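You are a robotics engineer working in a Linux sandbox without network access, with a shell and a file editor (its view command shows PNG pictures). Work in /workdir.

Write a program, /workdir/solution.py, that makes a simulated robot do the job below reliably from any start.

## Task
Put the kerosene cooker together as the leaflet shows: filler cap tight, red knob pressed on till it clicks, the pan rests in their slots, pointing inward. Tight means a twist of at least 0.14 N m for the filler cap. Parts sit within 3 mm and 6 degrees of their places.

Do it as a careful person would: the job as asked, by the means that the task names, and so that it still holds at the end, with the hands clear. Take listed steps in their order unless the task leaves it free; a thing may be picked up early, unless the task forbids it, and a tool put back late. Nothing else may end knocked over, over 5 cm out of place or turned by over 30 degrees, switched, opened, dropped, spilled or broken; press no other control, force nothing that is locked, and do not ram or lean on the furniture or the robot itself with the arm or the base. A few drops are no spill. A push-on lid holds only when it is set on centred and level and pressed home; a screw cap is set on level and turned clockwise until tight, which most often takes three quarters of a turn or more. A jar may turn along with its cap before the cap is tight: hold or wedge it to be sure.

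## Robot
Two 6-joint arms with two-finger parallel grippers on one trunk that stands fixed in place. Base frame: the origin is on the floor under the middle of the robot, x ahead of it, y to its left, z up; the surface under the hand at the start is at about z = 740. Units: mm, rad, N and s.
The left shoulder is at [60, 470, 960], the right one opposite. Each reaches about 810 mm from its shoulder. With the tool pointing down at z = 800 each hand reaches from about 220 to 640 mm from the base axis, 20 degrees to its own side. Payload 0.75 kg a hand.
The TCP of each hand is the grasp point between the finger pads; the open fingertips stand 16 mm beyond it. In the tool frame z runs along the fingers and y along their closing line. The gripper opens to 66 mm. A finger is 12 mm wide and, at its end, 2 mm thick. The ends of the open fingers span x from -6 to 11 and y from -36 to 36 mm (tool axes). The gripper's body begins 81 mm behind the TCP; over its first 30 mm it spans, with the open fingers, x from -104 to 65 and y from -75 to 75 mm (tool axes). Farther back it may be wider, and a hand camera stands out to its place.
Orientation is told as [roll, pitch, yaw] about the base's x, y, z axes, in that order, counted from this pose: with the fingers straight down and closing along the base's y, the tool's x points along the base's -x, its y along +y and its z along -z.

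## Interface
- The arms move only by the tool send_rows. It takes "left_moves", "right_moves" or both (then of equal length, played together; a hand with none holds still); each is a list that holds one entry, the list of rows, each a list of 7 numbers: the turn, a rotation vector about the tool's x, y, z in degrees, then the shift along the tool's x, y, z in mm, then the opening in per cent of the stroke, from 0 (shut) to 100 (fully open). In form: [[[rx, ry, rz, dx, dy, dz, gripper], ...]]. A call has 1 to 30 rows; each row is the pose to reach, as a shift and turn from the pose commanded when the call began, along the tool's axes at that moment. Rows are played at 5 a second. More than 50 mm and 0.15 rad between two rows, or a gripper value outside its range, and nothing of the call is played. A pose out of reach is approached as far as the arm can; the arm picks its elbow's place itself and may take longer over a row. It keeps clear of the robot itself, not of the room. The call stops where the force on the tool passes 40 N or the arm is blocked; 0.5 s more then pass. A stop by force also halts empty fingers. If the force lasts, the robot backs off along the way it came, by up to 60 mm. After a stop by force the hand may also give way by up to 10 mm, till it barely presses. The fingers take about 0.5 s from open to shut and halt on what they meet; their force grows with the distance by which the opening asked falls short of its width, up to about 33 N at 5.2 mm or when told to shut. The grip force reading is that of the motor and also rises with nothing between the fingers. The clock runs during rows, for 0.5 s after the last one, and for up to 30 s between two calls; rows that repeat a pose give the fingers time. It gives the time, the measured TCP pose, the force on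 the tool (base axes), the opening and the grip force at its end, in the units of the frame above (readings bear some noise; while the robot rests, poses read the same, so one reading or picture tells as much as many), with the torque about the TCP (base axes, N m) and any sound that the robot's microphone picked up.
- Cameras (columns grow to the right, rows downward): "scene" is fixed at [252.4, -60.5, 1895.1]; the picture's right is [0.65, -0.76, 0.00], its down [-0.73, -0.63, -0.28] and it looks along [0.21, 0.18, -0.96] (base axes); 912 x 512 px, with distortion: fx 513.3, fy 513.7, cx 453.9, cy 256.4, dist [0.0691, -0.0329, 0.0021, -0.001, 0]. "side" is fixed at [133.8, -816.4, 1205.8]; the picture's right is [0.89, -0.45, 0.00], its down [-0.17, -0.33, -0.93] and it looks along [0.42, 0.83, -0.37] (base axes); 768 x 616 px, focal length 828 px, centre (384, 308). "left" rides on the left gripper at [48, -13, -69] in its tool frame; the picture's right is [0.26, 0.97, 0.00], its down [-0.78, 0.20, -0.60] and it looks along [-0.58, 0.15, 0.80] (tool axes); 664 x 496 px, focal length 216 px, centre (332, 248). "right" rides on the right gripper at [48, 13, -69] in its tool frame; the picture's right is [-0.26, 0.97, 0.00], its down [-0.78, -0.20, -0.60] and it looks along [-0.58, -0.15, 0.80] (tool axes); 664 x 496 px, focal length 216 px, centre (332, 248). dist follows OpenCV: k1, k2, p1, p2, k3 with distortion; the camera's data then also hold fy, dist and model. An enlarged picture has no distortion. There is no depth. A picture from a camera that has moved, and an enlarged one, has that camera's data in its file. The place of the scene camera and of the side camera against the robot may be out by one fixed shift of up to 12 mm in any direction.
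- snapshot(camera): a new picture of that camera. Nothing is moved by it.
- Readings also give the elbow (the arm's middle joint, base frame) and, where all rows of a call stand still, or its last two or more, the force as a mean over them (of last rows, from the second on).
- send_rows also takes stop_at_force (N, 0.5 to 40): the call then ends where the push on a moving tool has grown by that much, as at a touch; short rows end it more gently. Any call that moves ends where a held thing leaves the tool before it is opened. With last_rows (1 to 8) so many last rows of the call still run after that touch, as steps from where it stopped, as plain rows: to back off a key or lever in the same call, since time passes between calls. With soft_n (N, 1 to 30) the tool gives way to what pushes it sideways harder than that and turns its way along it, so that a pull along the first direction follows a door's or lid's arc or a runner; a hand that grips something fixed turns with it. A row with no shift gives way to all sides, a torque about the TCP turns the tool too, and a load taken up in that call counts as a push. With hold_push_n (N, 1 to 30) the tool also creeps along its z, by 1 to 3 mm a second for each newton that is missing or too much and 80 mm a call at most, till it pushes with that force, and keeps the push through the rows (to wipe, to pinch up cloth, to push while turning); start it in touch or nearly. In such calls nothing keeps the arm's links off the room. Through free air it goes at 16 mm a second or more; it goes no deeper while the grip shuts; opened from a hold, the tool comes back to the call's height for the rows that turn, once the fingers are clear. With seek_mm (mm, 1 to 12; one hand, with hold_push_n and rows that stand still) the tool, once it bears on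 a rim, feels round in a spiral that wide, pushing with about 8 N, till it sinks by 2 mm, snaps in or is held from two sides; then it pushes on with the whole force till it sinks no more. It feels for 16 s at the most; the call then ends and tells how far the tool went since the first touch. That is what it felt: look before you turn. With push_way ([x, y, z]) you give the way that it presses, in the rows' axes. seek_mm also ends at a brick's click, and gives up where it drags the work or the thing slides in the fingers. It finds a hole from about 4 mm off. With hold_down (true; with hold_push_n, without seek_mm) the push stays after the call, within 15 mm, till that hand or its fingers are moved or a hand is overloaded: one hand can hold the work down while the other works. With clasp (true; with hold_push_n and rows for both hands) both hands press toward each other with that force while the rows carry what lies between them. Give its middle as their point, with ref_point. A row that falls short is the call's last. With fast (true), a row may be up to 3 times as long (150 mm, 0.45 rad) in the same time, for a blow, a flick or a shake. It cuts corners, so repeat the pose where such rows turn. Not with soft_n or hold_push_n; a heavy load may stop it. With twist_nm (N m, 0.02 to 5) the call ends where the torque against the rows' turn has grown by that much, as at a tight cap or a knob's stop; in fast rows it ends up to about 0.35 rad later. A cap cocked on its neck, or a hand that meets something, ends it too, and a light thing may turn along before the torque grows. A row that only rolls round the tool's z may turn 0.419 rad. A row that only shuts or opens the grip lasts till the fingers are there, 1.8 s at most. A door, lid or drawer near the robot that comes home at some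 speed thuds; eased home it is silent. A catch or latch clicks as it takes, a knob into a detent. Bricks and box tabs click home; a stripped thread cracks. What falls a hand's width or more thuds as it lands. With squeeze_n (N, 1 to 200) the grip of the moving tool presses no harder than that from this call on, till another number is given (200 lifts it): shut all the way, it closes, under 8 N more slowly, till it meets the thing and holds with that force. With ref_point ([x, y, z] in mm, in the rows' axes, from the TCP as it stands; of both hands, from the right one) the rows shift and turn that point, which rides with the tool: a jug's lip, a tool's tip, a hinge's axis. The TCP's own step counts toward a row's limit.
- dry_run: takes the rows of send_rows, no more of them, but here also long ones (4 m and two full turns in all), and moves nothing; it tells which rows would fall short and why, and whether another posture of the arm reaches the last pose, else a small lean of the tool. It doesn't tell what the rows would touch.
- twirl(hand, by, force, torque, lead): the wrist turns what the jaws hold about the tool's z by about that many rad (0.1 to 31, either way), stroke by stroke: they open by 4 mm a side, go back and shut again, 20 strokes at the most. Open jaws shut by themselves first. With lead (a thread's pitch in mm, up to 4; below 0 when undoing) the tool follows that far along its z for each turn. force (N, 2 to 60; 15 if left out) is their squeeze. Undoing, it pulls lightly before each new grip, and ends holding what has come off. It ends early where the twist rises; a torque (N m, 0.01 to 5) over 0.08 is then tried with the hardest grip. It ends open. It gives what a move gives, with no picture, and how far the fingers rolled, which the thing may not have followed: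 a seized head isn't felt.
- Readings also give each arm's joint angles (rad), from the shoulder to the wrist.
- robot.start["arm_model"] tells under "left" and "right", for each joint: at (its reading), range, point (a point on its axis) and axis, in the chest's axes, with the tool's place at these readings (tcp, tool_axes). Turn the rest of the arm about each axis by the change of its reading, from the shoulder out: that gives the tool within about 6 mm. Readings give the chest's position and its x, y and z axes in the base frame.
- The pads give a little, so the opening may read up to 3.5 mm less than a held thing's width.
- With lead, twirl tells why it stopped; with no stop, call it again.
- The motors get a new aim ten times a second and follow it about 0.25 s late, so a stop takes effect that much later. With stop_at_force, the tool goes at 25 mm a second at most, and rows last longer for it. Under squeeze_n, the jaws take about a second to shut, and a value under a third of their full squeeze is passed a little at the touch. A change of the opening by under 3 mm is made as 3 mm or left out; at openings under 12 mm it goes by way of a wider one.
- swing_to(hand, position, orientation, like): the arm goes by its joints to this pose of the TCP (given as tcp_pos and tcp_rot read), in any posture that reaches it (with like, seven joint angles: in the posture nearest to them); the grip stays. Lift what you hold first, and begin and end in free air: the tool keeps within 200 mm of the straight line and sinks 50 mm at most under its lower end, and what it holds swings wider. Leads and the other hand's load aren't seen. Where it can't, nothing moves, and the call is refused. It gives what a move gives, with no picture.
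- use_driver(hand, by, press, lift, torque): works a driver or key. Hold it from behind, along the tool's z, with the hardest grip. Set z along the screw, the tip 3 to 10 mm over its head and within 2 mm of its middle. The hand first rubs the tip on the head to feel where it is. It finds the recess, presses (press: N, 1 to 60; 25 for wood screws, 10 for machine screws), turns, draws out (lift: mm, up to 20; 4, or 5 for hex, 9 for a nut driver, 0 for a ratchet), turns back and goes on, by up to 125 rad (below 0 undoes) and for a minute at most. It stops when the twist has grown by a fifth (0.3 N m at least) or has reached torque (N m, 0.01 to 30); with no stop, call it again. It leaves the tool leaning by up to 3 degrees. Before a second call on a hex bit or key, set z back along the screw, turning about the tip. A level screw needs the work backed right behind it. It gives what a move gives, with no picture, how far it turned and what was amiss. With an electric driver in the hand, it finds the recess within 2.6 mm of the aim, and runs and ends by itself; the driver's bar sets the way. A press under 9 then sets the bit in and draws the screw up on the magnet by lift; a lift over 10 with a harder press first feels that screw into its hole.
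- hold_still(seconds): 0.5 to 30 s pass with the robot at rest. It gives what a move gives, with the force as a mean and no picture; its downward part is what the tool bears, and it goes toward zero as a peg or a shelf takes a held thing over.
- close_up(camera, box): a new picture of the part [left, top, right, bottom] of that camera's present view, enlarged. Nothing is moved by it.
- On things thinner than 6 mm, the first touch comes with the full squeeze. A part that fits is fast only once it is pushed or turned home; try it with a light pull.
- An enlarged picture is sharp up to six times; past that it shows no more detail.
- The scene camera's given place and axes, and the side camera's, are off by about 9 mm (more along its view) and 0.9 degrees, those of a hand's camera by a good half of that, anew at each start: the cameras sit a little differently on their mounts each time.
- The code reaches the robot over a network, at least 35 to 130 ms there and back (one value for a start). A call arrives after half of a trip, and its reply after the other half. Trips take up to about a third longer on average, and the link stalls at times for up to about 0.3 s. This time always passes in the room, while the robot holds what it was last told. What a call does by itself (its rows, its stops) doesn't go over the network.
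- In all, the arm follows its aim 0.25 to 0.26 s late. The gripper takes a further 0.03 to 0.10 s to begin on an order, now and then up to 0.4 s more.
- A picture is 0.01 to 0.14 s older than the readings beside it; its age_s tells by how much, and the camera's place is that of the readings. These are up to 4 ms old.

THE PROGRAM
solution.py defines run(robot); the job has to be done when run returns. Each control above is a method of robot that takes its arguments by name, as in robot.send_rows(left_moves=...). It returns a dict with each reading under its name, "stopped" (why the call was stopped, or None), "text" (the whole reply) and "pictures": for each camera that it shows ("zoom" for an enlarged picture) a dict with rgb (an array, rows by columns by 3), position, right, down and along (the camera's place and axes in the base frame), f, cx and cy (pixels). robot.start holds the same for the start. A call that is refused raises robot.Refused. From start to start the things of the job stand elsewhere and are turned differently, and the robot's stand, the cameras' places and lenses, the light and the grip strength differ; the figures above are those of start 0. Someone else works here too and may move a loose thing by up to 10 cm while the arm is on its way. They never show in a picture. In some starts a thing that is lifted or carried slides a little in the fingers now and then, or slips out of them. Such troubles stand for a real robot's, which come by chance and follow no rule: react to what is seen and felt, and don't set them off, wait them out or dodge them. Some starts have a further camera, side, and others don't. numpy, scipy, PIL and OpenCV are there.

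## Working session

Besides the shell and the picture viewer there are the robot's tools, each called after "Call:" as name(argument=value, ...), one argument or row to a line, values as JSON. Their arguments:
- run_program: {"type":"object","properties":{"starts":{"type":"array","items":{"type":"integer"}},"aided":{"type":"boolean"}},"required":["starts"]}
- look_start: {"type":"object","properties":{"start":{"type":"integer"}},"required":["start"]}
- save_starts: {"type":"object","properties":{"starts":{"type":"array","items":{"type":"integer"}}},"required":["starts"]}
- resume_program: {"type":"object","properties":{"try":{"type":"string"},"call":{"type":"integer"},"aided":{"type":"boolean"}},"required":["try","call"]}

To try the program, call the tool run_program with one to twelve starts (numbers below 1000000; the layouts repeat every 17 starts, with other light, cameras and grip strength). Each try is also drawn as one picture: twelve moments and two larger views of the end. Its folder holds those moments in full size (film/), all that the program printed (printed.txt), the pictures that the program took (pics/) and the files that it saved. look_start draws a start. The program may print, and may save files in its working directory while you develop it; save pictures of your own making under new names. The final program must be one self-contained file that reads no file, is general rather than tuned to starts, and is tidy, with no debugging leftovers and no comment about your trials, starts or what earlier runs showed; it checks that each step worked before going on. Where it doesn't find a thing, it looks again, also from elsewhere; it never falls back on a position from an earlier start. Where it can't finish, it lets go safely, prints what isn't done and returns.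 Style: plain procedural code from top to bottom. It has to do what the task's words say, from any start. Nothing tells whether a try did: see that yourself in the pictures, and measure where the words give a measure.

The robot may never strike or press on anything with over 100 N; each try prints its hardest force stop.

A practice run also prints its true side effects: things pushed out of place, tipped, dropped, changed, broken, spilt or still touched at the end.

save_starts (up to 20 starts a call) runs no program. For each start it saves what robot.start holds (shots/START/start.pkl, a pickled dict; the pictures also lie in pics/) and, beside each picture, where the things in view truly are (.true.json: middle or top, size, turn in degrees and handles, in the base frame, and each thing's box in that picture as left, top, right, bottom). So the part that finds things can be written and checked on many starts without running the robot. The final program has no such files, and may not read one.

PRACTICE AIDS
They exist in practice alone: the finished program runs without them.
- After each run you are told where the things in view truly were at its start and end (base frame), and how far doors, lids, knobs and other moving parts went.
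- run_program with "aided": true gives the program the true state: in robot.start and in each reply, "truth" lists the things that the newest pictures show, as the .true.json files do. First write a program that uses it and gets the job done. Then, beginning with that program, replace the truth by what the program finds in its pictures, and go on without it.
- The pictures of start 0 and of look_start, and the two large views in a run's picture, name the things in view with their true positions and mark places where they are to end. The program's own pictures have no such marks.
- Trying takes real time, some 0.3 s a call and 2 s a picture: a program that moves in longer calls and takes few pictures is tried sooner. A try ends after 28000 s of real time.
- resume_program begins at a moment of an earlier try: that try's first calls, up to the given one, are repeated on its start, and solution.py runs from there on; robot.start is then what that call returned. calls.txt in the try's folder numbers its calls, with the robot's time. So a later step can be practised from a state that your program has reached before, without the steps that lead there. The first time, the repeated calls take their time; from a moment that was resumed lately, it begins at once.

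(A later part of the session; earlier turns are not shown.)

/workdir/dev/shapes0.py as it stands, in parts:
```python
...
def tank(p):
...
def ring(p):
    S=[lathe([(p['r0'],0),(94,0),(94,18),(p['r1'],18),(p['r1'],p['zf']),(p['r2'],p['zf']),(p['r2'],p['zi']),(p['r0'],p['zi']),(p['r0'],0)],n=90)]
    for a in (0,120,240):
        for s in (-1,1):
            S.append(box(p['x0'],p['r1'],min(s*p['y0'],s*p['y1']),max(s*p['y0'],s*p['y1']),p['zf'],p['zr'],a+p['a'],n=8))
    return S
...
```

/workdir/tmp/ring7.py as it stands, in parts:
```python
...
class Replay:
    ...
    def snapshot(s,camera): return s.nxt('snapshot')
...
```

Call:
run_program(
  starts=[237,238,239,240,241,242,243,244,245,246,247,248],
)

```text
start 237: the program ran to its end; ended at 1202 s after 1051 calls; force stops 0; side effects: none; picture: runs/057_start237/film.png
truly, at the start (base frame, mm): kerosene cooker tank middle [579.0, -34.0, 829.0], turned 7.0 degrees; narrow flame sleeve middle [622.0, -263.0, 777.0], turned -111.0 degrees; flame spreader middle [504.0, -255.0, 752.0], turned -142.0 degrees; wide flame sleeve middle [403.0, -254.0, 775.0], turned -74.0 degrees; heat drum middle [585.0, -467.0, 780.0], turned 106.0 degrees; cooker top ring middle [541.0, 220.0, 749.0], turned -89.0 degrees; pan rest middle [372.0, 81.0, 757.0], turned 40.0 degrees; pan rest middle [539.0, 386.0, 757.0], turned 178.0 degrees; pan rest middle [394.0, 175.0, 757.0], turned 9.0 degrees; filler cap middle [383.0, -76.0, 749.0], turned 54.0 degrees; wick lever knob middle [379.0, -403.0, 751.0], turned -107.0 degrees
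truly, at the end (base frame, mm): kerosene cooker tank middle [385.0, 96.0, 828.0], turned -25.0 degrees; narrow flame sleeve middle [372.0, 101.0, 856.0], turned -25.0 degrees; flame spreader middle [372.0, 100.0, 899.0], turned -168.0 degrees; wide flame sleeve middle [372.0, 101.0, 854.0], turned -115.0 degrees; heat drum middle [372.0, 101.0, 859.0], turned 65.0 degrees; cooker top ring middle [372.0, 100.0, 914.0], turned -144.0 degrees; pan rest middle [431.0, 107.0, 926.0], turned 7.0 degrees; pan rest middle [336.0, 148.0, 926.0], turned 126.0 degrees; pan rest middle [348.0, 46.0, 926.0], turned -113.0 degrees; filler cap middle [335.0, 22.0, 821.0], turned 7.0 degrees; wick lever knob middle [495.0, 45.0, 813.0], turned 78.0 degrees
Setback with the cap: the right arm stopped: stopped in row 4 (right hand): the held thing left the tool; the commanded pose is now the measured one.
Setback with the cap: the wide sleeve is not where it was.
Setback with the ring: the tank is not where it was.

start 238: the program ran to its end; ended at 1228 s after 985 calls; force stops 0; side effects: none; picture: runs/057_start238/film.png
truly, at the start (base frame, mm): kerosene cooker tank middle [543.0, 134.0, 829.0], turned -13.0 degrees; narrow flame sleeve middle [411.0, -340.0, 777.0], turned -26.0 degrees; flame spreader middle [727.0, -225.0, 752.0], turned -47.0 degrees; wide flame sleeve middle [490.0, -57.0, 775.0], turned -86.0 degrees; heat drum middle [643.0, -96.0, 780.0], turned -105.0 degrees; cooker top ring middle [567.0, 431.0, 749.0], turned 104.0 degrees; pan rest middle [377.0, 454.0, 757.0], turned 131.0 degrees; pan rest middle [330.0, 83.0, 757.0], turned -164.0 degrees; pan rest middle [308.0, 182.0, 757.0], turned -25.0 degrees; filler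 cap middle [596.0, -240.0, 749.0], turned -21.0 degrees; wick lever knob middle [386.0, -156.0, 751.0], turned -19.0 degrees
truly, at the end (base frame, mm): kerosene cooker tank middle [388.0, 43.0, 828.0], turned -43.0 degrees; narrow flame sleeve middle [377.0, 52.0, 856.0], turned -59.0 degrees; flame spreader middle [377.0, 52.0, 899.0], turned -151.0 degrees; wide flame sleeve middle [377.0, 52.0, 854.0], turned 155.0 degrees; heat drum middle [378.0, 52.0, 859.0], turned 105.0 degrees; cooker top ring middle [378.0, 52.0, 914.0], turned 77.0 degrees; pan rest middle [338.0, 9.0, 926.0], turned -133.0 degrees; pan rest middle [436.0, 38.0, 926.0], turned -12.0 degrees; pan rest middle [361.0, 107.0, 926.0], turned 108.0 degrees; filler cap middle [317.0, -12.0, 821.0], turned -92.0 degrees; wick lever knob middle [476.0, -40.0, 813.0], turned 176.0 degrees
Setback with the knob: the knob is not where it was.
Setback with the ring: the tank is not where it was.

start 239: the program ran to its end; ended at 827 s after 703 calls; force stops 0; side effects: none; picture: runs/057_start239/film.png
truly, at the start (base frame, mm): kerosene cooker tank middle [419.0, -10.0, 829.0], turned 180.0 degrees; narrow flame sleeve middle [428.0, -298.0, 777.0], turned 51.0 degrees; flame spreader middle [534.0, -333.0, 752.0], turned -63.0 degrees; wide flame sleeve middle [645.0, -157.0, 775.0], turned 174.0 degrees; heat drum middle [689.0, -344.0, 780.0], turned 98.0 degrees; cooker top ring middle [537.0, 225.0, 749.0], turned -89.0 degrees; pan rest middle [349.0, 207.0, 757.0], turned -50.0 degrees; pan rest middle [433.0, 407.0, 757.0], turned -140.0 degrees; pan rest middle [399.0, 295.0, 757.0], turned 121.0 degrees; filler cap middle [489.0, -214.0, 749.0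], turned 28.0 degrees; wick lever knob middle [350.0, -221.0, 751.0], turned -79.0 degrees
truly, at the end (base frame, mm): kerosene cooker tank middle [361.0, 23.0, 828.0], turned -141.0 degrees; narrow flame sleeve middle [372.0, 32.0, 856.0], turned 74.0 degrees; flame spreader middle [372.0, 31.0, 899.0], turned -129.0 degrees; wide flame sleeve middle [372.0, 32.0, 854.0], turned -177.0 degrees; heat drum middle [372.0, 31.0, 859.0], turned -177.0 degrees; cooker top ring middle [373.0, 33.0, 914.0], turned -21.0 degrees; pan rest middle [430.0, 42.0, 926.0], turned 10.0 degrees; pan rest middle [352.0, -22.0, 926.0], turned -110.0 degrees; pan rest middle [336.0, 79.0, 926.0], turned 130.0 degrees; wick lever knob middle [267.0, -53.0, 813.0], turned -100.0 degrees

start 240: the program ran to its end; ended at 903 s after 837 calls; force stops 0; side effects: none; picture: runs/057_start240/film.png
truly, at the start (base frame, mm): kerosene cooker tank middle [589.0, -80.0, 829.0], turned -99.0 degrees; narrow flame sleeve middle [358.0, -175.0, 777.0], turned -80.0 degrees; flame spreader middle [534.0, -314.0, 752.0], turned -152.0 degrees; wide flame sleeve middle [589.0, -397.0, 775.0], turned -160.0 degrees; heat drum middle [658.0, -515.0, 780.0], turned -156.0 degrees; cooker top ring middle [588.0, 298.0, 749.0], turned 88.0 degrees; pan rest middle [456.0, 108.0, 757.0], turned 138.0 degrees; pan rest middle [376.0, 206.0, 757.0], turned 101.0 degrees; pan rest middle [435.0, 282.0, 757.0], turned 99.0 degrees; filler cap middle [360.0, -277.0, 749.0], turned 148.0 degrees; wick lever knob middle [645.0, -298.0, 751.0], turned 44.0 degrees
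truly, at the end (base frame, mm): kerosene cooker tank middle [359.0, 99.0, 828.0], turned -140.0 degrees; narrow flame sleeve middle [369.0, 108.0, 856.0], turned -127.0 degrees; flame spreader middle [369.0, 107.0, 899.0], turned 162.0 degrees; wide flame sleeve middle [369.0, 107.0, 854.0], turned -117.0 degrees; heat drum middle [369.0, 107.0, 859.0], turned -175.0 degrees; cooker top ring middle [370.0, 109.0, 914.0], turned 101.0 degrees; pan rest middle [331.0, 153.0, 926.0], turned 131.0 degrees; pan rest middle [351.0, 53.0, 926.0], turned -109.0 degrees; pan rest middle [429.0, 120.0, 926.0], turned 10.0 degrees; filler cap middle [312.0, 175.0, 821.0], turned 98.0 degrees; wick lever knob middle [267.0, 21.0, 813.0], turned 39.0 degrees

start 241: the program ran to its end; ended at 868 s after 737 calls; force stops 0; side effects: none; picture: runs/057_start241/film.png
truly, at the start (base frame, mm): kerosene cooker tank middle [485.0, -58.0, 829.0], turned -79.0 degrees; narrow flame sleeve middle [354.0, -252.0, 777.0], turned -172.0 degrees; flame spreader middle [371.0, -374.0, 752.0], turned 170.0 degrees; wide flame sleeve middle [475.0, -436.0, 775.0], turned 162.0 degrees; heat drum middle [495.0, -310.0, 780.0], turned 77.0 degrees; cooker top ring middle [595.0, 270.0, 749.0], turned -91.0 degrees; pan rest middle [298.0, 170.0, 757.0], turned -120.0 degrees; pan rest middle [397.0, 246.0, 757.0], turned -91.0 degrees; pan rest middle [469.0, 213.0, 757.0], turned -91.0 degrees; filler cap middle [666.0, -364.0, 749.0], turned -85.0 degrees; wick lever knob middle [657.0, -172.0, 751.0], turned 86.0 degrees
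truly, at the end (base frame, mm): kerosene cooker tank middle [380.0, 53.0, 828.0], turned -60.0 degrees; narrow flame sleeve middle [373.0, 65.0, 856.0], turned -23.0 degrees; flame spreader middle [374.0, 65.0, 899.0], turned -86.0 degrees; wide flame sleeve middle [373.0, 66.0, 854.0], turned 161.0 degrees; heat drum middle [373.0, 65.0, 859.0], turned 93.0 degrees; cooker top ring middle [374.0, 65.0, 914.0], turned -180.0 degrees; pan rest middle [324.0, 36.0, 926.0], turned -149.0 degrees; pan rest middle [374.0, 124.0, 926.0], turned 91.0 degrees; pan rest middle [426.0, 35.0, 926.0], turned -29.0 degrees; filler cap middle [297.0, 21.0, 821.0], turned 20.0 degrees; wick lever knob middle [441.0, -51.0, 813.0], turned 131.0 degrees

start 242: the program ran to its end; ended at 968 s after 777 calls; force stops 0; side effects: none; picture: runs/057_start242/film.png
truly, at the start (base frame, mm): kerosene cooker tank middle [472.0, 67.0, 829.0], turned -90.0 degrees; narrow flame sleeve middle [349.0, -278.0, 777.0], turned -19.0 degrees; flame spreader middle [454.0, -404.0, 752.0], turned 65.0 degrees; wide flame sleeve middle [391.0, -152.0, 775.0], turned 63.0 degrees; heat drum middle [591.0, -249.0, 780.0], turned -157.0 degrees; cooker top ring middle [557.0, 395.0, 749.0], turned 32.0 degrees; pan rest middle [381.0, 247.0, 757.0], turned 56.0 degrees; pan rest middle [301.0, 215.0, 757.0], turned -117.0 degrees; pan rest middle [376.0, 443.0, 757.0], turned 61.0 degrees; filler cap middle [627.0, -384.0, 749.0], turned 103.0 degrees; wick lever knob middle [295.0, -126.0, 751.0], turned 177.0 degrees
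truly, at the end (base frame, mm): kerosene cooker tank middle [362.0, 147.0, 828.0], turned -130.0 degrees; narrow flame sleeve middle [371.0, 157.0, 856.0], turned -61.0 degrees; flame spreader middle [371.0, 158.0, 899.0], turned 128.0 degrees; wide flame sleeve middle [371.0, 157.0, 854.0], turned -40.0 degrees; heat drum middle [371.0, 157.0, 859.0], turned 143.0 degrees; cooker top ring middle [371.0, 157.0, 914.0], turned -10.0 degrees; pan rest middle [361.0, 100.0, 926.0], turned -99.0 degrees; pan rest middle [426.0, 178.0, 926.0], turned 20.0 degrees; pan rest middle [325.0, 195.0, 926.0], turned 140.0 degrees; wick lever knob middle [285.0, 54.0, 813.0], turned -178.0 degrees

start 243: the program ran to its end; ended at 1373 s after 1104 calls; force stops 0; side effects: none; picture: runs/057_start243/film.png
truly, at the start (base frame, mm): kerosene cooker tank middle [546.0, 23.0, 829.0], turned -85.0 degrees; narrow flame sleeve middle [389.0, -278.0, 777.0], turned -77.0 degrees; flame spreader middle [581.0, -359.0, 752.0], turned -12.0 degrees; wide flame sleeve middle [326.0, 4.0, 775.0], turned 166.0 degrees; heat drum middle [628.0, -191.0, 780.0], turned 3.0 degrees; cooker top ring middle [508.0, 410.0, 749.0], turned -113.0 degrees; pan rest middle [588.0, 229.0, 757.0], turned 153.0 degrees; pan rest middle [318.0, 175.0, 757.0], turned 118.0 degrees; pan rest middle [344.0, 380.0, 757.0], turned -52.0 degrees; filler cap middle [370.0, -195.0, 749.0], turned -148.0 degrees; wick lever knob middle [564.0, -298.0, 751.0], turned 23.0 degrees
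truly, at the end (base frame, mm): kerosene cooker tank middle [394.0, 15.0, 828.0], turned -88.0 degrees; narrow flame sleeve middle [393.0, 29.0, 856.0], turned -83.0 degrees; flame spreader middle [392.0, 28.0, 899.0], turned 3.0 degrees; wide flame sleeve middle [393.0, 29.0, 854.0], turned -163.0 degrees; heat drum middle [393.0, 29.0, 859.0], turned -41.0 degrees; cooker top ring middle [394.0, 30.0, 914.0], turned -87.0 degrees; pan rest middle [421.0, 83.0, 926.0], turned 63.0 degrees; pan rest middle [427.0, -20.0, 926.0], turned -58.0 degrees; pan rest middle [336.0, 27.0, 926.0], turned -177.0 degrees; filler cap middle [305.0, 27.0, 821.0], turned -132.0 degrees; wick lever knob middle [398.0, -105.0, 813.0], turned 24.0 degrees
Setback with the narrow sleeve: the narrow sleeve slides in the fingers.
Setback with the ring: the left arm stopped: stopped in row 7 (left hand): the held thing left the tool; the commanded pose is now the measured one.
Setback with the ring: the ring slides in the fingers.
Setback with the rest 1: the rest 1 slides in the fingers.
Setback with the rest 2: the rest 2 slides in the fingers.

start 244: the program ran to its end; ended at 1109 s after 900 calls; force stops 0; side effects: none; picture: runs/057_start244/film.png
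truly, at the start (base frame, mm): kerosene cooker tank middle [421.0, -82.0, 829.0], turned 88.0 degrees; narrow flame sleeve middle [709.0, -133.0, 777.0], turned 76.0 degrees; flame spreader middle [624.0, -251.0, 752.0], turned 89.0 degrees; wide flame sleeve middle [566.0, -498.0, 775.0], turned 82.0 degrees; heat drum middle [505.0, -327.0, 780.0], turned 5.0 degrees; cooker top ring middle [534.0, 265.0, 749.0], turned -39.0 degrees; pan rest middle [315.0, 196.0, 757.0], turned 71.0 degrees; pan rest middle [382.0, 93.0, 757.0], turned 147.0 degrees; pan rest middle [354.0, 416.0, 757.0], turned 13.0 degrees; filler cap middle [339.0, -321.0, 749.0], turned -173.0 degrees; wick lever knob middle [613.0, -330.0, 751.0], turned 39.0 degrees
truly, at the end (base frame, mm): kerosene cooker tank middle [347.0, 80.0, 828.0], turned 114.0 degrees; narrow flame sleeve middle [353.0, 66.0, 856.0], turned -3.0 degrees; flame spreader middle [353.0, 65.0, 899.0], turned -82.0 degrees; wide flame sleeve middle [353.0, 66.0, 854.0], turned 152.0 degrees; heat drum middle [353.0, 65.0, 859.0], turned 3.0 degrees; cooker top ring middle [353.0, 67.0, 914.0], turned -7.0 degrees; pan rest middle [346.0, 8.0, 926.0], turned -97.0 degrees; pan rest middle [408.0, 90.0, 926.0], turned 23.0 degrees; pan rest middle [307.0, 101.0, 926.0], turned 143.0 degrees; filler cap middle [434.0, 102.0, 821.0], turned 73.0 degrees; wick lever knob middle [299.0, 190.0, 813.0], turned -177.0 degrees
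Setback with the drum: the drum slides in the fingers.
Setback with the rest 2: the left arm stopped: stopped in row 4 (left hand): the held thing left the tool; the commanded pose is now the measured one.

start 245: the program ran to its end; ended at 894 s after 741 calls; force stops 0; side effects: none; picture: runs/057_start245/film.png
truly, at the start (base frame, mm): kerosene cooker tank middle [486.0, -67.0, 829.0], turned -89.0 degrees; narrow flame sleeve middle [759.0, -264.0, 777.0], turned -142.0 degrees; flame spreader middle [648.0, -388.0, 752.0], turned 80.0 degrees; wide flame sleeve middle [420.0, -257.0, 775.0], turned -107.0 degrees; heat drum middle [497.0, -454.0, 780.0], turned -26.0 degrees; cooker top ring middle [569.0, 235.0, 749.0], turned -22.0 degrees; pan rest middle [419.0, 157.0, 757.0], turned -94.0 degrees; pan rest middle [339.0, 132.0, 757.0], turned -46.0 degrees; pan rest middle [362.0, 371.0, 757.0], turned 140.0 degrees; filler cap middle [515.0, -241.0, 749.0], turned -10.0 degrees; wick lever knob middle [295.0, -202.0, 751.0], turned -179.0 degrees
truly, at the end (base frame, mm): kerosene cooker tank middle [375.0, 40.0, 828.0], turned -92.0 degrees; narrow flame sleeve middle [377.0, 54.0, 856.0], turned -157.0 degrees; flame spreader middle [376.0, 54.0, 899.0], turned 138.0 degrees; wide flame sleeve middle [377.0, 54.0, 854.0], turned -94.0 degrees; heat drum middle [377.0, 54.0, 859.0], turned -74.0 degrees; cooker top ring middle [376.0, 55.0, 914.0], turned 28.0 degrees; pan rest middle [317.0, 57.0, 926.0], turned 177.0 degrees; pan rest middle [407.0, 103.0, 926.0], turned 58.0 degrees; pan rest middle [403.0, 4.0, 926.0], turned -62.0 degrees; wick lever knob middle [371.0, -80.0, 813.0], turned -152.0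 degrees

start 246: the program ran to its end; ended at 961 s after 810 calls; force stops 0; side effects: none; picture: runs/057_start246/film.png
truly, at the start (base frame, mm): kerosene cooker tank middle [465.0, -121.0, 829.0], turned -179.0 degrees; narrow flame sleeve middle [431.0, -350.0, 777.0], turned 142.0 degrees; flame spreader middle [562.0, -330.0, 752.0], turned 164.0 degrees; wide flame sleeve middle [681.0, -224.0, 775.0], turned 161.0 degrees; heat drum middle [557.0, -511.0, 780.0], turned -104.0 degrees; cooker top ring middle [577.0, 213.0, 749.0], turned 125.0 degrees; pan rest middle [349.0, 72.0, 757.0], turned 116.0 degrees; pan rest middle [335.0, 214.0, 757.0], turned 127.0 degrees; pan rest middle [318.0, 325.0, 757.0], turned -18.0 degrees; filler cap middle [413.0, -490.0, 749.0], turned -109.0 degrees; wick lever knob middle [363.0, -431.0, 751.0], turned 69.0 degrees
truly, at the end (base frame, mm): kerosene cooker tank middle [335.0, 103.0, 828.0], turned 90.0 degrees; narrow flame sleeve middle [334.0, 88.0, 856.0], turned 98.0 degrees; flame spreader middle [333.0, 87.0, 899.0], turned 90.0 degrees; wide flame sleeve middle [334.0, 88.0, 854.0], turned 101.0 degrees; heat drum middle [334.0, 87.0, 859.0], turned -162.0 degrees; cooker top ring middle [334.0, 89.0, 914.0], turned 89.0 degrees; pan rest middle [305.0, 140.0, 926.0], turned 120.0 degrees; pan rest middle [392.0, 89.0, 926.0], turned -1.0 degrees; pan rest middle [304.0, 39.0, 926.0], turned -120.0 degrees; filler cap middle [422.0, 88.0, 821.0], turned -180.0 degrees; wick lever knob middle [335.0, 223.0, 813.0], turned -6.0 degrees

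start 247: the program ran to its end; ended at 998 s after 822 calls; force stops 0; side effects: none; picture: runs/057_start247/film.png
truly, at the start (base frame, mm): kerosene cooker tank middle [498.0, 18.0, 829.0], turned 180.0 degrees; narrow flame sleeve middle [451.0, -384.0, 777.0], turned 65.0 degrees; flame spreader middle [283.0, -325.0, 752.0], turned 25.0 degrees; wide flame sleeve middle [552.0, -369.0, 775.0], turned -12.0 degrees; heat drum middle [441.0, -233.0, 780.0], turned -52.0 degrees; cooker top ring middle [487.0, 333.0, 749.0], turned -120.0 degrees; pan rest middle [281.0, 302.0, 757.0], turned -23.0 degrees; pan rest middle [318.0, -92.0, 757.0], turned -82.0 degrees; pan rest middle [283.0, 183.0, 757.0], turned 155.0 degrees; filler cap middle [341.0, -232.0, 749.0], turned -176.0 degrees; wick lever knob middle [374.0, -365.0, 751.0], turned -138.0 degrees
truly, at the end (base frame, mm): kerosene cooker tank middle [333.0, 78.0, 828.0], turned -135.0 degrees; narrow flame sleeve middle [343.0, 88.0, 856.0], turned 96.0 degrees; flame spreader middle [343.0, 88.0, 899.0], turned -64.0 degrees; wide flame sleeve middle [344.0, 88.0, 854.0], turned 3.0 degrees; heat drum middle [343.0, 88.0, 859.0], turned -111.0 degrees; cooker top ring middle [343.0, 87.0, 914.0], turned -135.0 degrees; pan rest middle [401.0, 103.0, 926.0], turned 16.0 degrees; pan rest middle [328.0, 30.0, 926.0], turned -105.0 degrees; pan rest middle [301.0, 129.0, 926.0], turned 135.0 degrees; filler cap middle [281.0, 151.0, 821.0], turned -121.0 degrees; wick lever knob middle [248.0, -7.0, 813.0], turned -108.0 degrees
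Setback with the cap: the tank is not where it was.

start 248: the program ran to its end; ended at 863 s after 728 calls; force stops 0; side effects: none; picture: runs/057_start248/film.png
truly, at the start (base frame, mm): kerosene cooker tank middle [549.0, -51.0, 829.0], turned 6.0 degrees; narrow flame sleeve middle [363.0, -176.0, 777.0], turned -68.0 degrees; flame spreader middle [320.0, -256.0, 752.0], turned 38.0 degrees; wide flame sleeve middle [671.0, -297.0, 775.0], turned 20.0 degrees; heat drum middle [548.0, -284.0, 780.0], turned 59.0 degrees; cooker top ring middle [586.0, 287.0, 749.0], turned -86.0 degrees; pan rest middle [386.0, 299.0, 757.0], turned -55.0 degrees; pan rest middle [306.0, 179.0, 757.0], turned -129.0 degrees; pan rest middle [364.0, 369.0, 757.0], turned 155.0 degrees; filler cap middle [448.0, -298.0, 749.0], turned 8.0 degrees; wick lever knob middle [346.0, -394.0, 751.0], turned 7.0 degrees
truly, at the end (base frame, mm): kerosene cooker tank middle [351.0, 35.0, 828.0], turned -91.0 degrees; narrow flame sleeve middle [351.0, 49.0, 856.0], turned -130.0 degrees; flame spreader middle [350.0, 48.0, 899.0], turned -9.0 degrees; wide flame sleeve middle [351.0, 49.0, 854.0], turned -27.0 degrees; heat drum middle [351.0, 49.0, 859.0], turned -65.0 degrees; cooker top ring middle [352.0, 50.0, 914.0], turned -92.0 degrees; pan rest middle [382.0, 99.0, 926.0], turned 58.0 degrees; pan rest middle [294.0, 52.0, 926.0], turned 179.0 degrees; pan rest middle [380.0, -2.0, 926.0], turned -61.0 degrees; filler cap middle [263.0, 52.0, 821.0], turned -99.0 degrees; wick lever knob middle [348.0, -85.0, 813.0], turned 127.0 degrees
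```

```bash
cd /workdir && cmp solution.py final_057.py && echo same; ls runs/057_start239 runs/057_start239/film; ls runs/057_start239/pics | wc -l; for s in $(seq 237 248); do echo "== $s"; cat runs/057_start$s/printed.txt | cut -c1-200; done; sed -n 1,12p runs/057_start239/calls.txt | cut -c1-220
```

```text
same
runs/057_start239:
calls.txt
film
film.png
pics
printed.txt
solution.py

runs/057_start239/film:
00_0s.png
01_41s.png
02_67s.png
03_106s.png
04_155s.png
05_218s.png
06_271s.png
07_373s.png
08_510s.png
09_665s.png
10_739s.png
11_827s.png
388
== 237
Setback with the cap: the right arm stopped: stopped in row 4 (right hand): the held thing left the tool; the commanded pose is now the measured one.
Setback with the cap: the wide sleeve is not where it was.
Setback with the ring: the tank is not where it was.
== 238
Setback with the knob: the knob is not where it was.
Setback with the ring: the tank is not where it was.
== 239
== 240
== 241
== 242
== 243
Setback with the narrow sleeve: the narrow sleeve slides in the fingers.
Setback with the ring: the left arm stopped: stopped in row 7 (left hand): the held thing left the tool; the commanded pose is now the measured one.
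Setback with the ring: the ring slides in the fingers.
Setback with the rest 1: the rest 1 slides in the fingers.
Setback with the rest 2: the rest 2 slides in the fingers.
== 244
Setback with the drum: the drum slides in the fingers.
Setback with the rest 2: the left arm stopped: stopped in row 4 (left hand): the held thing left the tool; the commanded pose is now the measured one.
== 245
== 246
== 247
Setback with the cap: the tank is not where it was.
== 248
1 0.8 s send_rows
2 7.0 s send_rows
3 7.8 s send_rows
4 14.0 s send_rows
5 14.0 s snapshot
6 14.1 s close_up
7 14.3 s close_up
8 14.4 s close_up
9 14.5 s close_up
10 14.6 s close_up
11 14.7 s close_up
12 14.8 s close_up
```

View /workdir/runs/057_start239/film.png

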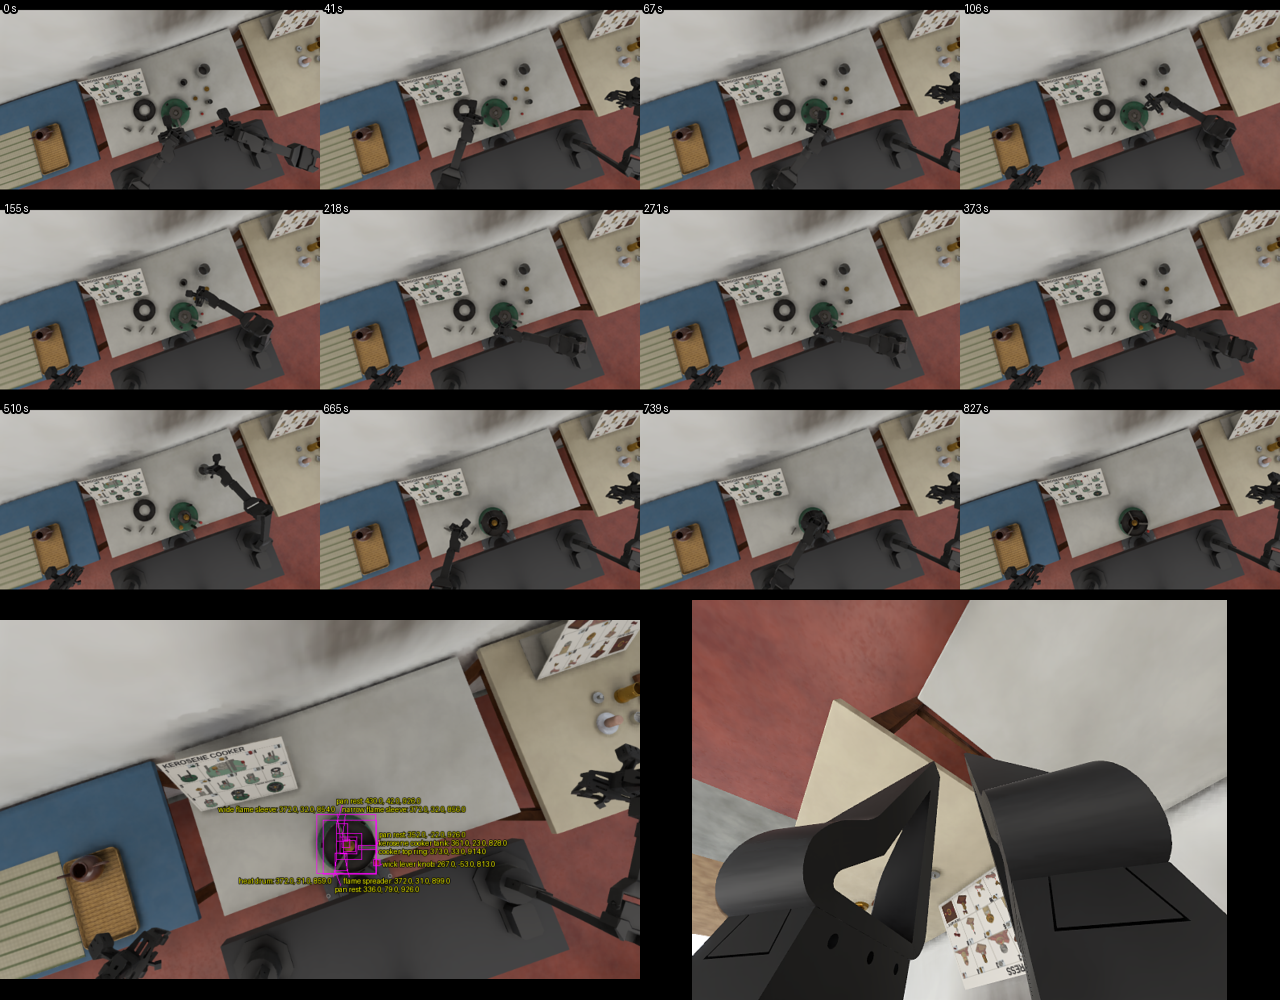

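```bash
cd /workdir && for s in 239 242 245; do echo == $s; ls runs/057_start$s/pics | grep png | tail -8 | tr '\n' ' '; echo; tail -3 runs/057_start$s/calls.txt; grep -n -i -E "torque|twist|snap\b" runs/057_start$s/calls.txt | head -5; done; cat tmp/mont.py; cat runs/057_start239/pics/$(ls runs/057_start239/pics | grep json | tail -1) | head -c 900
```

```text
== 239
717_left.png 720_left.png 736_left.png 740_left.png 743_left.png 746_left.png 749_left.png 752_left.png 
701 819.4 s snapshot
702 820.9 s send_rows
703 826.7 s send_rows
== 242
790_left.png 794_left.png 811_left.png 815_left.png 819_left.png 822_left.png 825_left.png 828_left.png 
775 960.7 s snapshot
776 962.2 s send_rows
777 968.0 s send_rows
== 245
752_left.png 756_left.png 776_left.png 780_left.png 783_left.png 786_left.png 789_left.png 792_left.png 
739 886.7 s snapshot
740 887.9 s send_rows
741 894.3 s send_rows
import sys, cv2, numpy as np
# mont.py out cols width files...
out=sys.argv[1]; cols=int(sys.argv[2]); w=int(sys.argv[3]); fs=sys.argv[4:]
ims=[cv2.imread(f) for f in fs]
h=max(int(round(i.shape[0]*w/i.shape[1])) for i in ims)
res=[]
for f,i in zip(fs,ims):
    j=cv2.resize(i,(w,int(round(i.shape[0]*w/i.shape[1]))),interpolation=cv2.INTER_AREA)
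    k=np.zeros((h,w,3),np.uint8); k[:j.shape[0]]=j
    cv2.putText(k,f.split('/')[-1][:-4],(3,14),0,0.45,(0,255,255),1)
    res.append(k)
while len(res)%cols: res.append(res[0]*0)
cv2.imwrite(out,np.vstack([np.hstack(res[i:i+cols]) for i in range(0,len(res),cols)]))
{"position": [372.7, 95.0, 1084.3], "right": [0.5335, 0.8457, 0.0058], "down": [0.6971, -0.4436, 0.5632], "along": [0.479, -0.2965, -0.8263], "f": 216.5, "cx": 332.0, "cy": 248.0, "age_s": 0.048}
```

```bash
cd /workdir && cat > dev/peek.py <<'EOF'
import numpy as np


def run(robot):
    truth = {x["name"]: x for x in robot.start.get("truth") or robot.snapshot(camera="scene")["truth"]}
    if "heat drum" not in truth:
        truth = {x["name"]: x for x in robot.snapshot(camera="scene")["truth"]}
    centre = np.array(truth["heat drum"]["centre"][:2])
    out = centre - truth["kerosene cooker tank"]["centre"][:2]
    way = np.arctan2(out[1], out[0]) + np.pi / 2
    for turn, far in ((0, 200), (-0.5, 200), (-0.9, 210), (0, 170)):
        place = centre + far * np.array([np.cos(way + turn), np.sin(way + turn)])
        yaw = float(np.angle(-np.exp(1j * (way + turn))))
        try:
            robot.swing_to(hand="left", position=[float(place[0]), float(place[1]), 1040.0], orientation=[0, 0, yaw])
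        except robot.Refused as why:
            print("refused", str(why)[:120])
            continue
        seen = [x for x in robot.snapshot(camera="left")["truth"] if "cap" in x["name"]]
        print("cap:", seen and {k: seen[0][k] for k in seen[0] if k != "box"})
        if seen:
            return
EOF
cp dev/peek.py solution.py
```

```text
(no output)
```

Call:
resume_program(
  try="057_start239",
  call=703,
  aided=true,
)

```text
start 239: the program ran to its end; ended at 829 s after 2 calls; force stops 0; side effects: none; picture: runs/058_start239/film.png
truly, at the start (base frame, mm): kerosene cooker tank middle [419.0, -10.0, 829.0], turned 180.0 degrees; narrow flame sleeve middle [428.0, -298.0, 777.0], turned 51.0 degrees; flame spreader middle [534.0, -333.0, 752.0], turned -63.0 degrees; wide flame sleeve middle [645.0, -157.0, 775.0], turned 174.0 degrees; heat drum middle [689.0, -344.0, 780.0], turned 98.0 degrees; cooker top ring middle [537.0, 225.0, 749.0], turned -89.0 degrees; pan rest middle [349.0, 207.0, 757.0], turned -50.0 degrees; pan rest middle [433.0, 407.0, 757.0], turned -140.0 degrees; pan rest middle [399.0, 295.0, 757.0], turned 121.0 degrees; filler cap middle [489.0, -214.0, 749.0], turned 28.0 degrees; wick lever knob middle [350.0, -221.0, 751.0], turned -79.0 degrees
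truly, at the end (base frame, mm): kerosene cooker tank middle [361.0, 23.0, 828.0], turned -141.0 degrees; narrow flame sleeve middle [372.0, 32.0, 856.0], turned 74.0 degrees; flame spreader middle [372.0, 31.0, 899.0], turned -129.0 degrees; wide flame sleeve middle [372.0, 32.0, 854.0], turned -177.0 degrees; heat drum middle [372.0, 31.0, 859.0], turned -177.0 degrees; cooker top ring middle [373.0, 33.0, 914.0], turned -21.0 degrees; pan rest middle [430.0, 42.0, 926.0], turned 10.0 degrees; pan rest middle [352.0, -22.0, 926.0], turned -110.0 degrees; pan rest middle [336.0, 79.0, 926.0], turned 130.0 degrees; filler cap middle [317.0, 101.0, 821.0], turned 8.0 degrees; wick lever knob middle [267.0, -53.0, 813.0], turned -100.0 degrees
cap: {'name': 'filler cap', 'centre': [317.0, 101.0, 821.0], 'size': [34.0, 34.0, 18.0], 'yaw': 8.0, 'tilt': 0, 'foot_top_z': [812.0, 830.0]}
```

Call:
resume_program(
  try="057_start242",
  call=777,
  aided=true,
)

```text
start 242: the program ran to its end; ended at 971 s after 2 calls; force stops 0; side effects: none; picture: runs/059_start242/film.png
truly, at the start (base frame, mm): kerosene cooker tank middle [472.0, 67.0, 829.0], turned -90.0 degrees; narrow flame sleeve middle [349.0, -278.0, 777.0], turned -19.0 degrees; flame spreader middle [454.0, -404.0, 752.0], turned 65.0 degrees; wide flame sleeve middle [391.0, -152.0, 775.0], turned 63.0 degrees; heat drum middle [591.0, -249.0, 780.0], turned -157.0 degrees; cooker top ring middle [557.0, 395.0, 749.0], turned 32.0 degrees; pan rest middle [381.0, 247.0, 757.0], turned 56.0 degrees; pan rest middle [301.0, 215.0, 757.0], turned -117.0 degrees; pan rest middle [376.0, 443.0, 757.0], turned 61.0 degrees; filler cap middle [627.0, -384.0, 749.0], turned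 103.0 degrees; wick lever knob middle [295.0, -126.0, 751.0], turned 177.0 degrees
truly, at the end (base frame, mm): kerosene cooker tank middle [362.0, 147.0, 828.0], turned -130.0 degrees; narrow flame sleeve middle [371.0, 157.0, 856.0], turned -61.0 degrees; flame spreader middle [371.0, 158.0, 899.0], turned 128.0 degrees; wide flame sleeve middle [371.0, 157.0, 854.0], turned -40.0 degrees; heat drum middle [371.0, 157.0, 859.0], turned 143.0 degrees; cooker top ring middle [371.0, 157.0, 914.0], turned -10.0 degrees; pan rest middle [361.0, 100.0, 926.0], turned -99.0 degrees; pan rest middle [426.0, 178.0, 926.0], turned 20.0 degrees; pan rest middle [325.0, 195.0, 926.0], turned 140.0 degrees; filler cap middle [304.0, 214.0, 821.0], turned 81.0 degrees; wick lever knob middle [285.0, 54.0, 813.0], turned -178.0 degrees
cap: {'name': 'filler cap', 'centre': [304.0, 214.0, 821.0], 'size': [34.0, 34.0, 18.0], 'yaw': 81.0, 'tilt': 0, 'foot_top_z': [812.0, 830.0]}
```

Call:
resume_program(
  try="057_start245",
  call=741,
  aided=true,
)

```text
start 245: the program ran to its end; ended at 897 s after 2 calls; force stops 0; side effects: none; picture: runs/060_start245/film.png
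truly, at the start (base frame, mm): kerosene cooker tank middle [486.0, -67.0, 829.0], turned -89.0 degrees; narrow flame sleeve middle [759.0, -264.0, 777.0], turned -142.0 degrees; flame spreader middle [648.0, -388.0, 752.0], turned 80.0 degrees; wide flame sleeve middle [420.0, -257.0, 775.0], turned -107.0 degrees; heat drum middle [497.0, -454.0, 780.0], turned -26.0 degrees; cooker top ring middle [569.0, 235.0, 749.0], turned -22.0 degrees; pan rest middle [419.0, 157.0, 757.0], turned -94.0 degrees; pan rest middle [339.0, 132.0, 757.0], turned -46.0 degrees; pan rest middle [362.0, 371.0, 757.0], turned 140.0 degrees; filler cap middle [515.0, -241.0, 749.0], turned -10.0 degrees; wick lever knob middle [295.0, -202.0, 751.0], turned -179.0 degrees
truly, at the end (base frame, mm): kerosene cooker tank middle [375.0, 40.0, 828.0], turned -92.0 degrees; narrow flame sleeve middle [377.0, 54.0, 856.0], turned -157.0 degrees; flame spreader middle [376.0, 54.0, 899.0], turned 138.0 degrees; wide flame sleeve middle [377.0, 54.0, 854.0], turned -94.0 degrees; heat drum middle [377.0, 54.0, 859.0], turned -74.0 degrees; cooker top ring middle [376.0, 55.0, 914.0], turned 28.0 degrees; pan rest middle [317.0, 57.0, 926.0], turned 177.0 degrees; pan rest middle [407.0, 103.0, 926.0], turned 58.0 degrees; pan rest middle [403.0, 4.0, 926.0], turned -62.0 degrees; filler cap middle [288.0, 58.0, 821.0], turned 104.0 degrees; wick lever knob middle [371.0, -80.0, 813.0], turned -152.0 degrees
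cap: {'name': 'filler cap', 'centre': [288.0, 58.0, 821.0], 'size': [34.0, 34.0, 18.0], 'yaw': 104.0, 'tilt': 0, 'foot_top_z': [812.0, 830.0]}
```

```bash
cd /workdir && cp final_057.py solution.py && cmp solution.py runs/057_start248/solution.py && echo "solution.py is the file that ran in 057" && python3 -m py_compile solution.py
cat > tmp/check057.py <<'EOF'
import numpy as np
# start: tank(x,y,yaw), narrow, spreader, wide, drum, ring(x,y,yaw), rests(x,y,yaw)*3, cap, knob  -- copied from the replies of runs 057-060
E={
237:((385,96,-25),(372,101),(372,100),(372,101),(372,101),(372,100,-144),[(431,107,7),(336,148,126),(348,46,-113)],(335,22),(495,45)),
238:((388,43,-43),(377,52),(377,52),(377,52),(378,52),(378,52,77),[(338,9,-133),(436,38,-12),(361,107,108)],(317,-12),(476,-40)),
239:((361,23,-141),(372,32),(372,31),(372,32),(372,31),(373,33,-21),[(430,42,10),(352,-22,-110),(336,79,130)],(317,101),(267,-53)),
240:((359,99,-140),(369,108),(369,107),(369,107),(369,107),(370,109,101),[(331,153,131),(351,53,-109),(429,120,10)],(312,175),(267,21)),
241:((380,53,-60),(373,65),(374,65),(373,66),(373,65),(374,65,-180),[(324,36,-149),(374,124,91),(426,35,-29)],(297,21),(441,-51)),
242:((362,147,-130),(371,157),(371,158),(371,157),(371,157),(371,157,-10),[(361,100,-99),(426,178,20),(325,195,140)],(304,214),(285,54)),
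243:((394,15,-88),(393,29),(392,28),(393,29),(393,29),(394,30,-87),[(421,83,63),(427,-20,-58),(336,27,-177)],(305,27),(398,-105)),
244:((347,80,114),(353,66),(353,65),(353,66),(353,65),(353,67,-7),[(346,8,-97),(408,90,23),(307,101,143)],(434,102),(299,190)),
245:((375,40,-92),(377,54),(376,54),(377,54),(377,54),(376,55,28),[(317,57,177),(407,103,58),(403,4,-62)],(288,58),(371,-80)),
246:((335,103,90),(334,88),(333,87),(334,88),(334,87),(334,89,89),[(305,140,120),(392,89,-1),(304,39,-120)],(422,88),(335,223)),
247:((333,78,-135),(343,88),(343,88),(344,88),(343,88),(343,87,-135),[(401,103,16),(328,30,-105),(301,129,135)],(281,151),(248,-7)),
248:((351,35,-91),(351,49),(350,48),(351,49),(351,49),(352,50,-92),[(382,99,58),(294,52,179),(380,-2,-61)],(263,52),(348,-85))}
c=lambda p:p[0]+1j*p[1]; e=lambda d:np.exp(1j*np.radians(d)); wrap=lambda a,m:(a+m/2)%m-m/2
for s,(t,n,sp,w,d,r,rs,cap,knob) in E.items():
    mid=np.mean([c(t)-14.3*e(t[2]),c(cap)-88*e(t[2]-90),c(knob)-134.5*e(t[2])])
    burner=max(abs(c(p)-mid) for p in (n,sp,w,d))
    slots=[min(abs(c(q)-c(r)-59*e(r[2]+a)) for a in (30,150,270)) for q in rs]
    turn=[abs(wrap(q[2]-np.degrees(np.angle(c(q)-c(r))),360)) for q in rs]
    print(s,'burner %.1f mm | ring %.1f mm %+.0f deg | rests %.1f mm %.1f deg'%(burner,abs(c(r)-mid),wrap(r[2]-t[2],120),max(slots),max(turn)))
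EOF
python3 tmp/check057.py
```

```text
solution.py is the file that ran in 057
237 burner 1.9 mm | ring 1.9 mm +1 deg | rests 1.3 mm 1.0 deg
238 burner 0.7 mm | ring 0.7 mm +0 deg | rests 1.4 mm 1.6 deg
239 burner 1.1 mm | ring 1.4 mm +0 deg | rests 1.3 mm 1.2 deg
240 burner 0.9 mm | ring 1.3 mm +1 deg | rests 1.1 mm 0.6 deg
241 burner 0.8 mm | ring 0.8 mm +0 deg | rests 1.2 mm 1.0 deg
242 burner 0.6 mm | ring 0.6 mm +0 deg | rests 1.1 mm 1.0 deg
243 burner 2.0 mm | ring 0.9 mm +1 deg | rests 1.0 mm 1.4 deg
244 burner 1.8 mm | ring 0.4 mm -1 deg | rests 1.9 mm 0.5 deg
245 burner 1.4 mm | ring 0.5 mm +0 deg | rests 2.1 mm 1.1 deg
246 burner 2.2 mm | ring 0.9 mm -1 deg | rests 1.4 mm 1.0 deg
247 burner 0.9 mm | ring 1.3 mm +0 deg | rests 1.2 mm 0.6 deg
248 burner 1.9 mm | ring 1.2 mm -1 deg | rests 1.6 mm 1.0 deg
```

View /workdir/runs/057_start243/film.png

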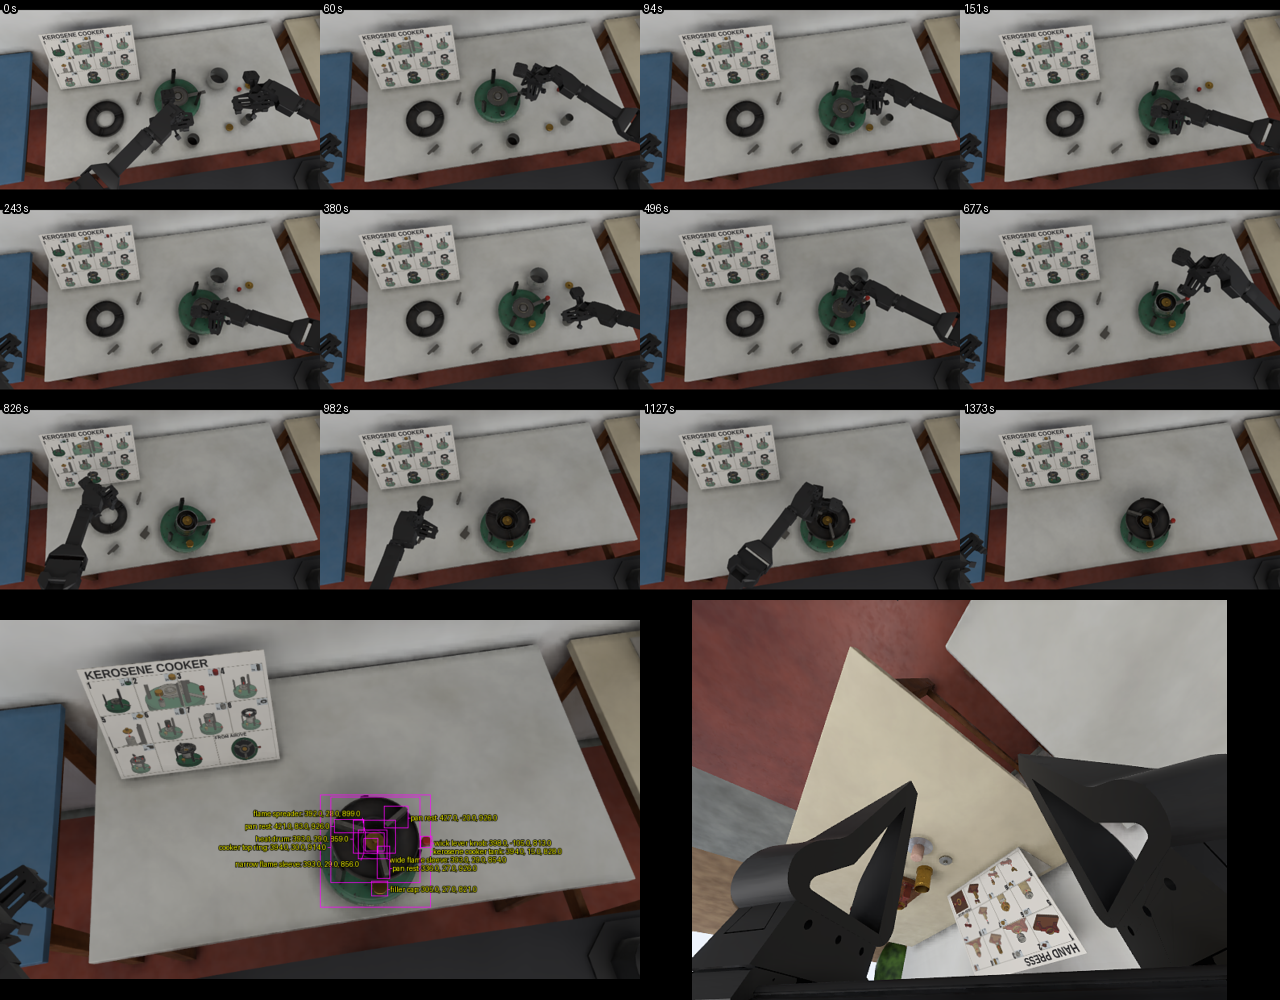

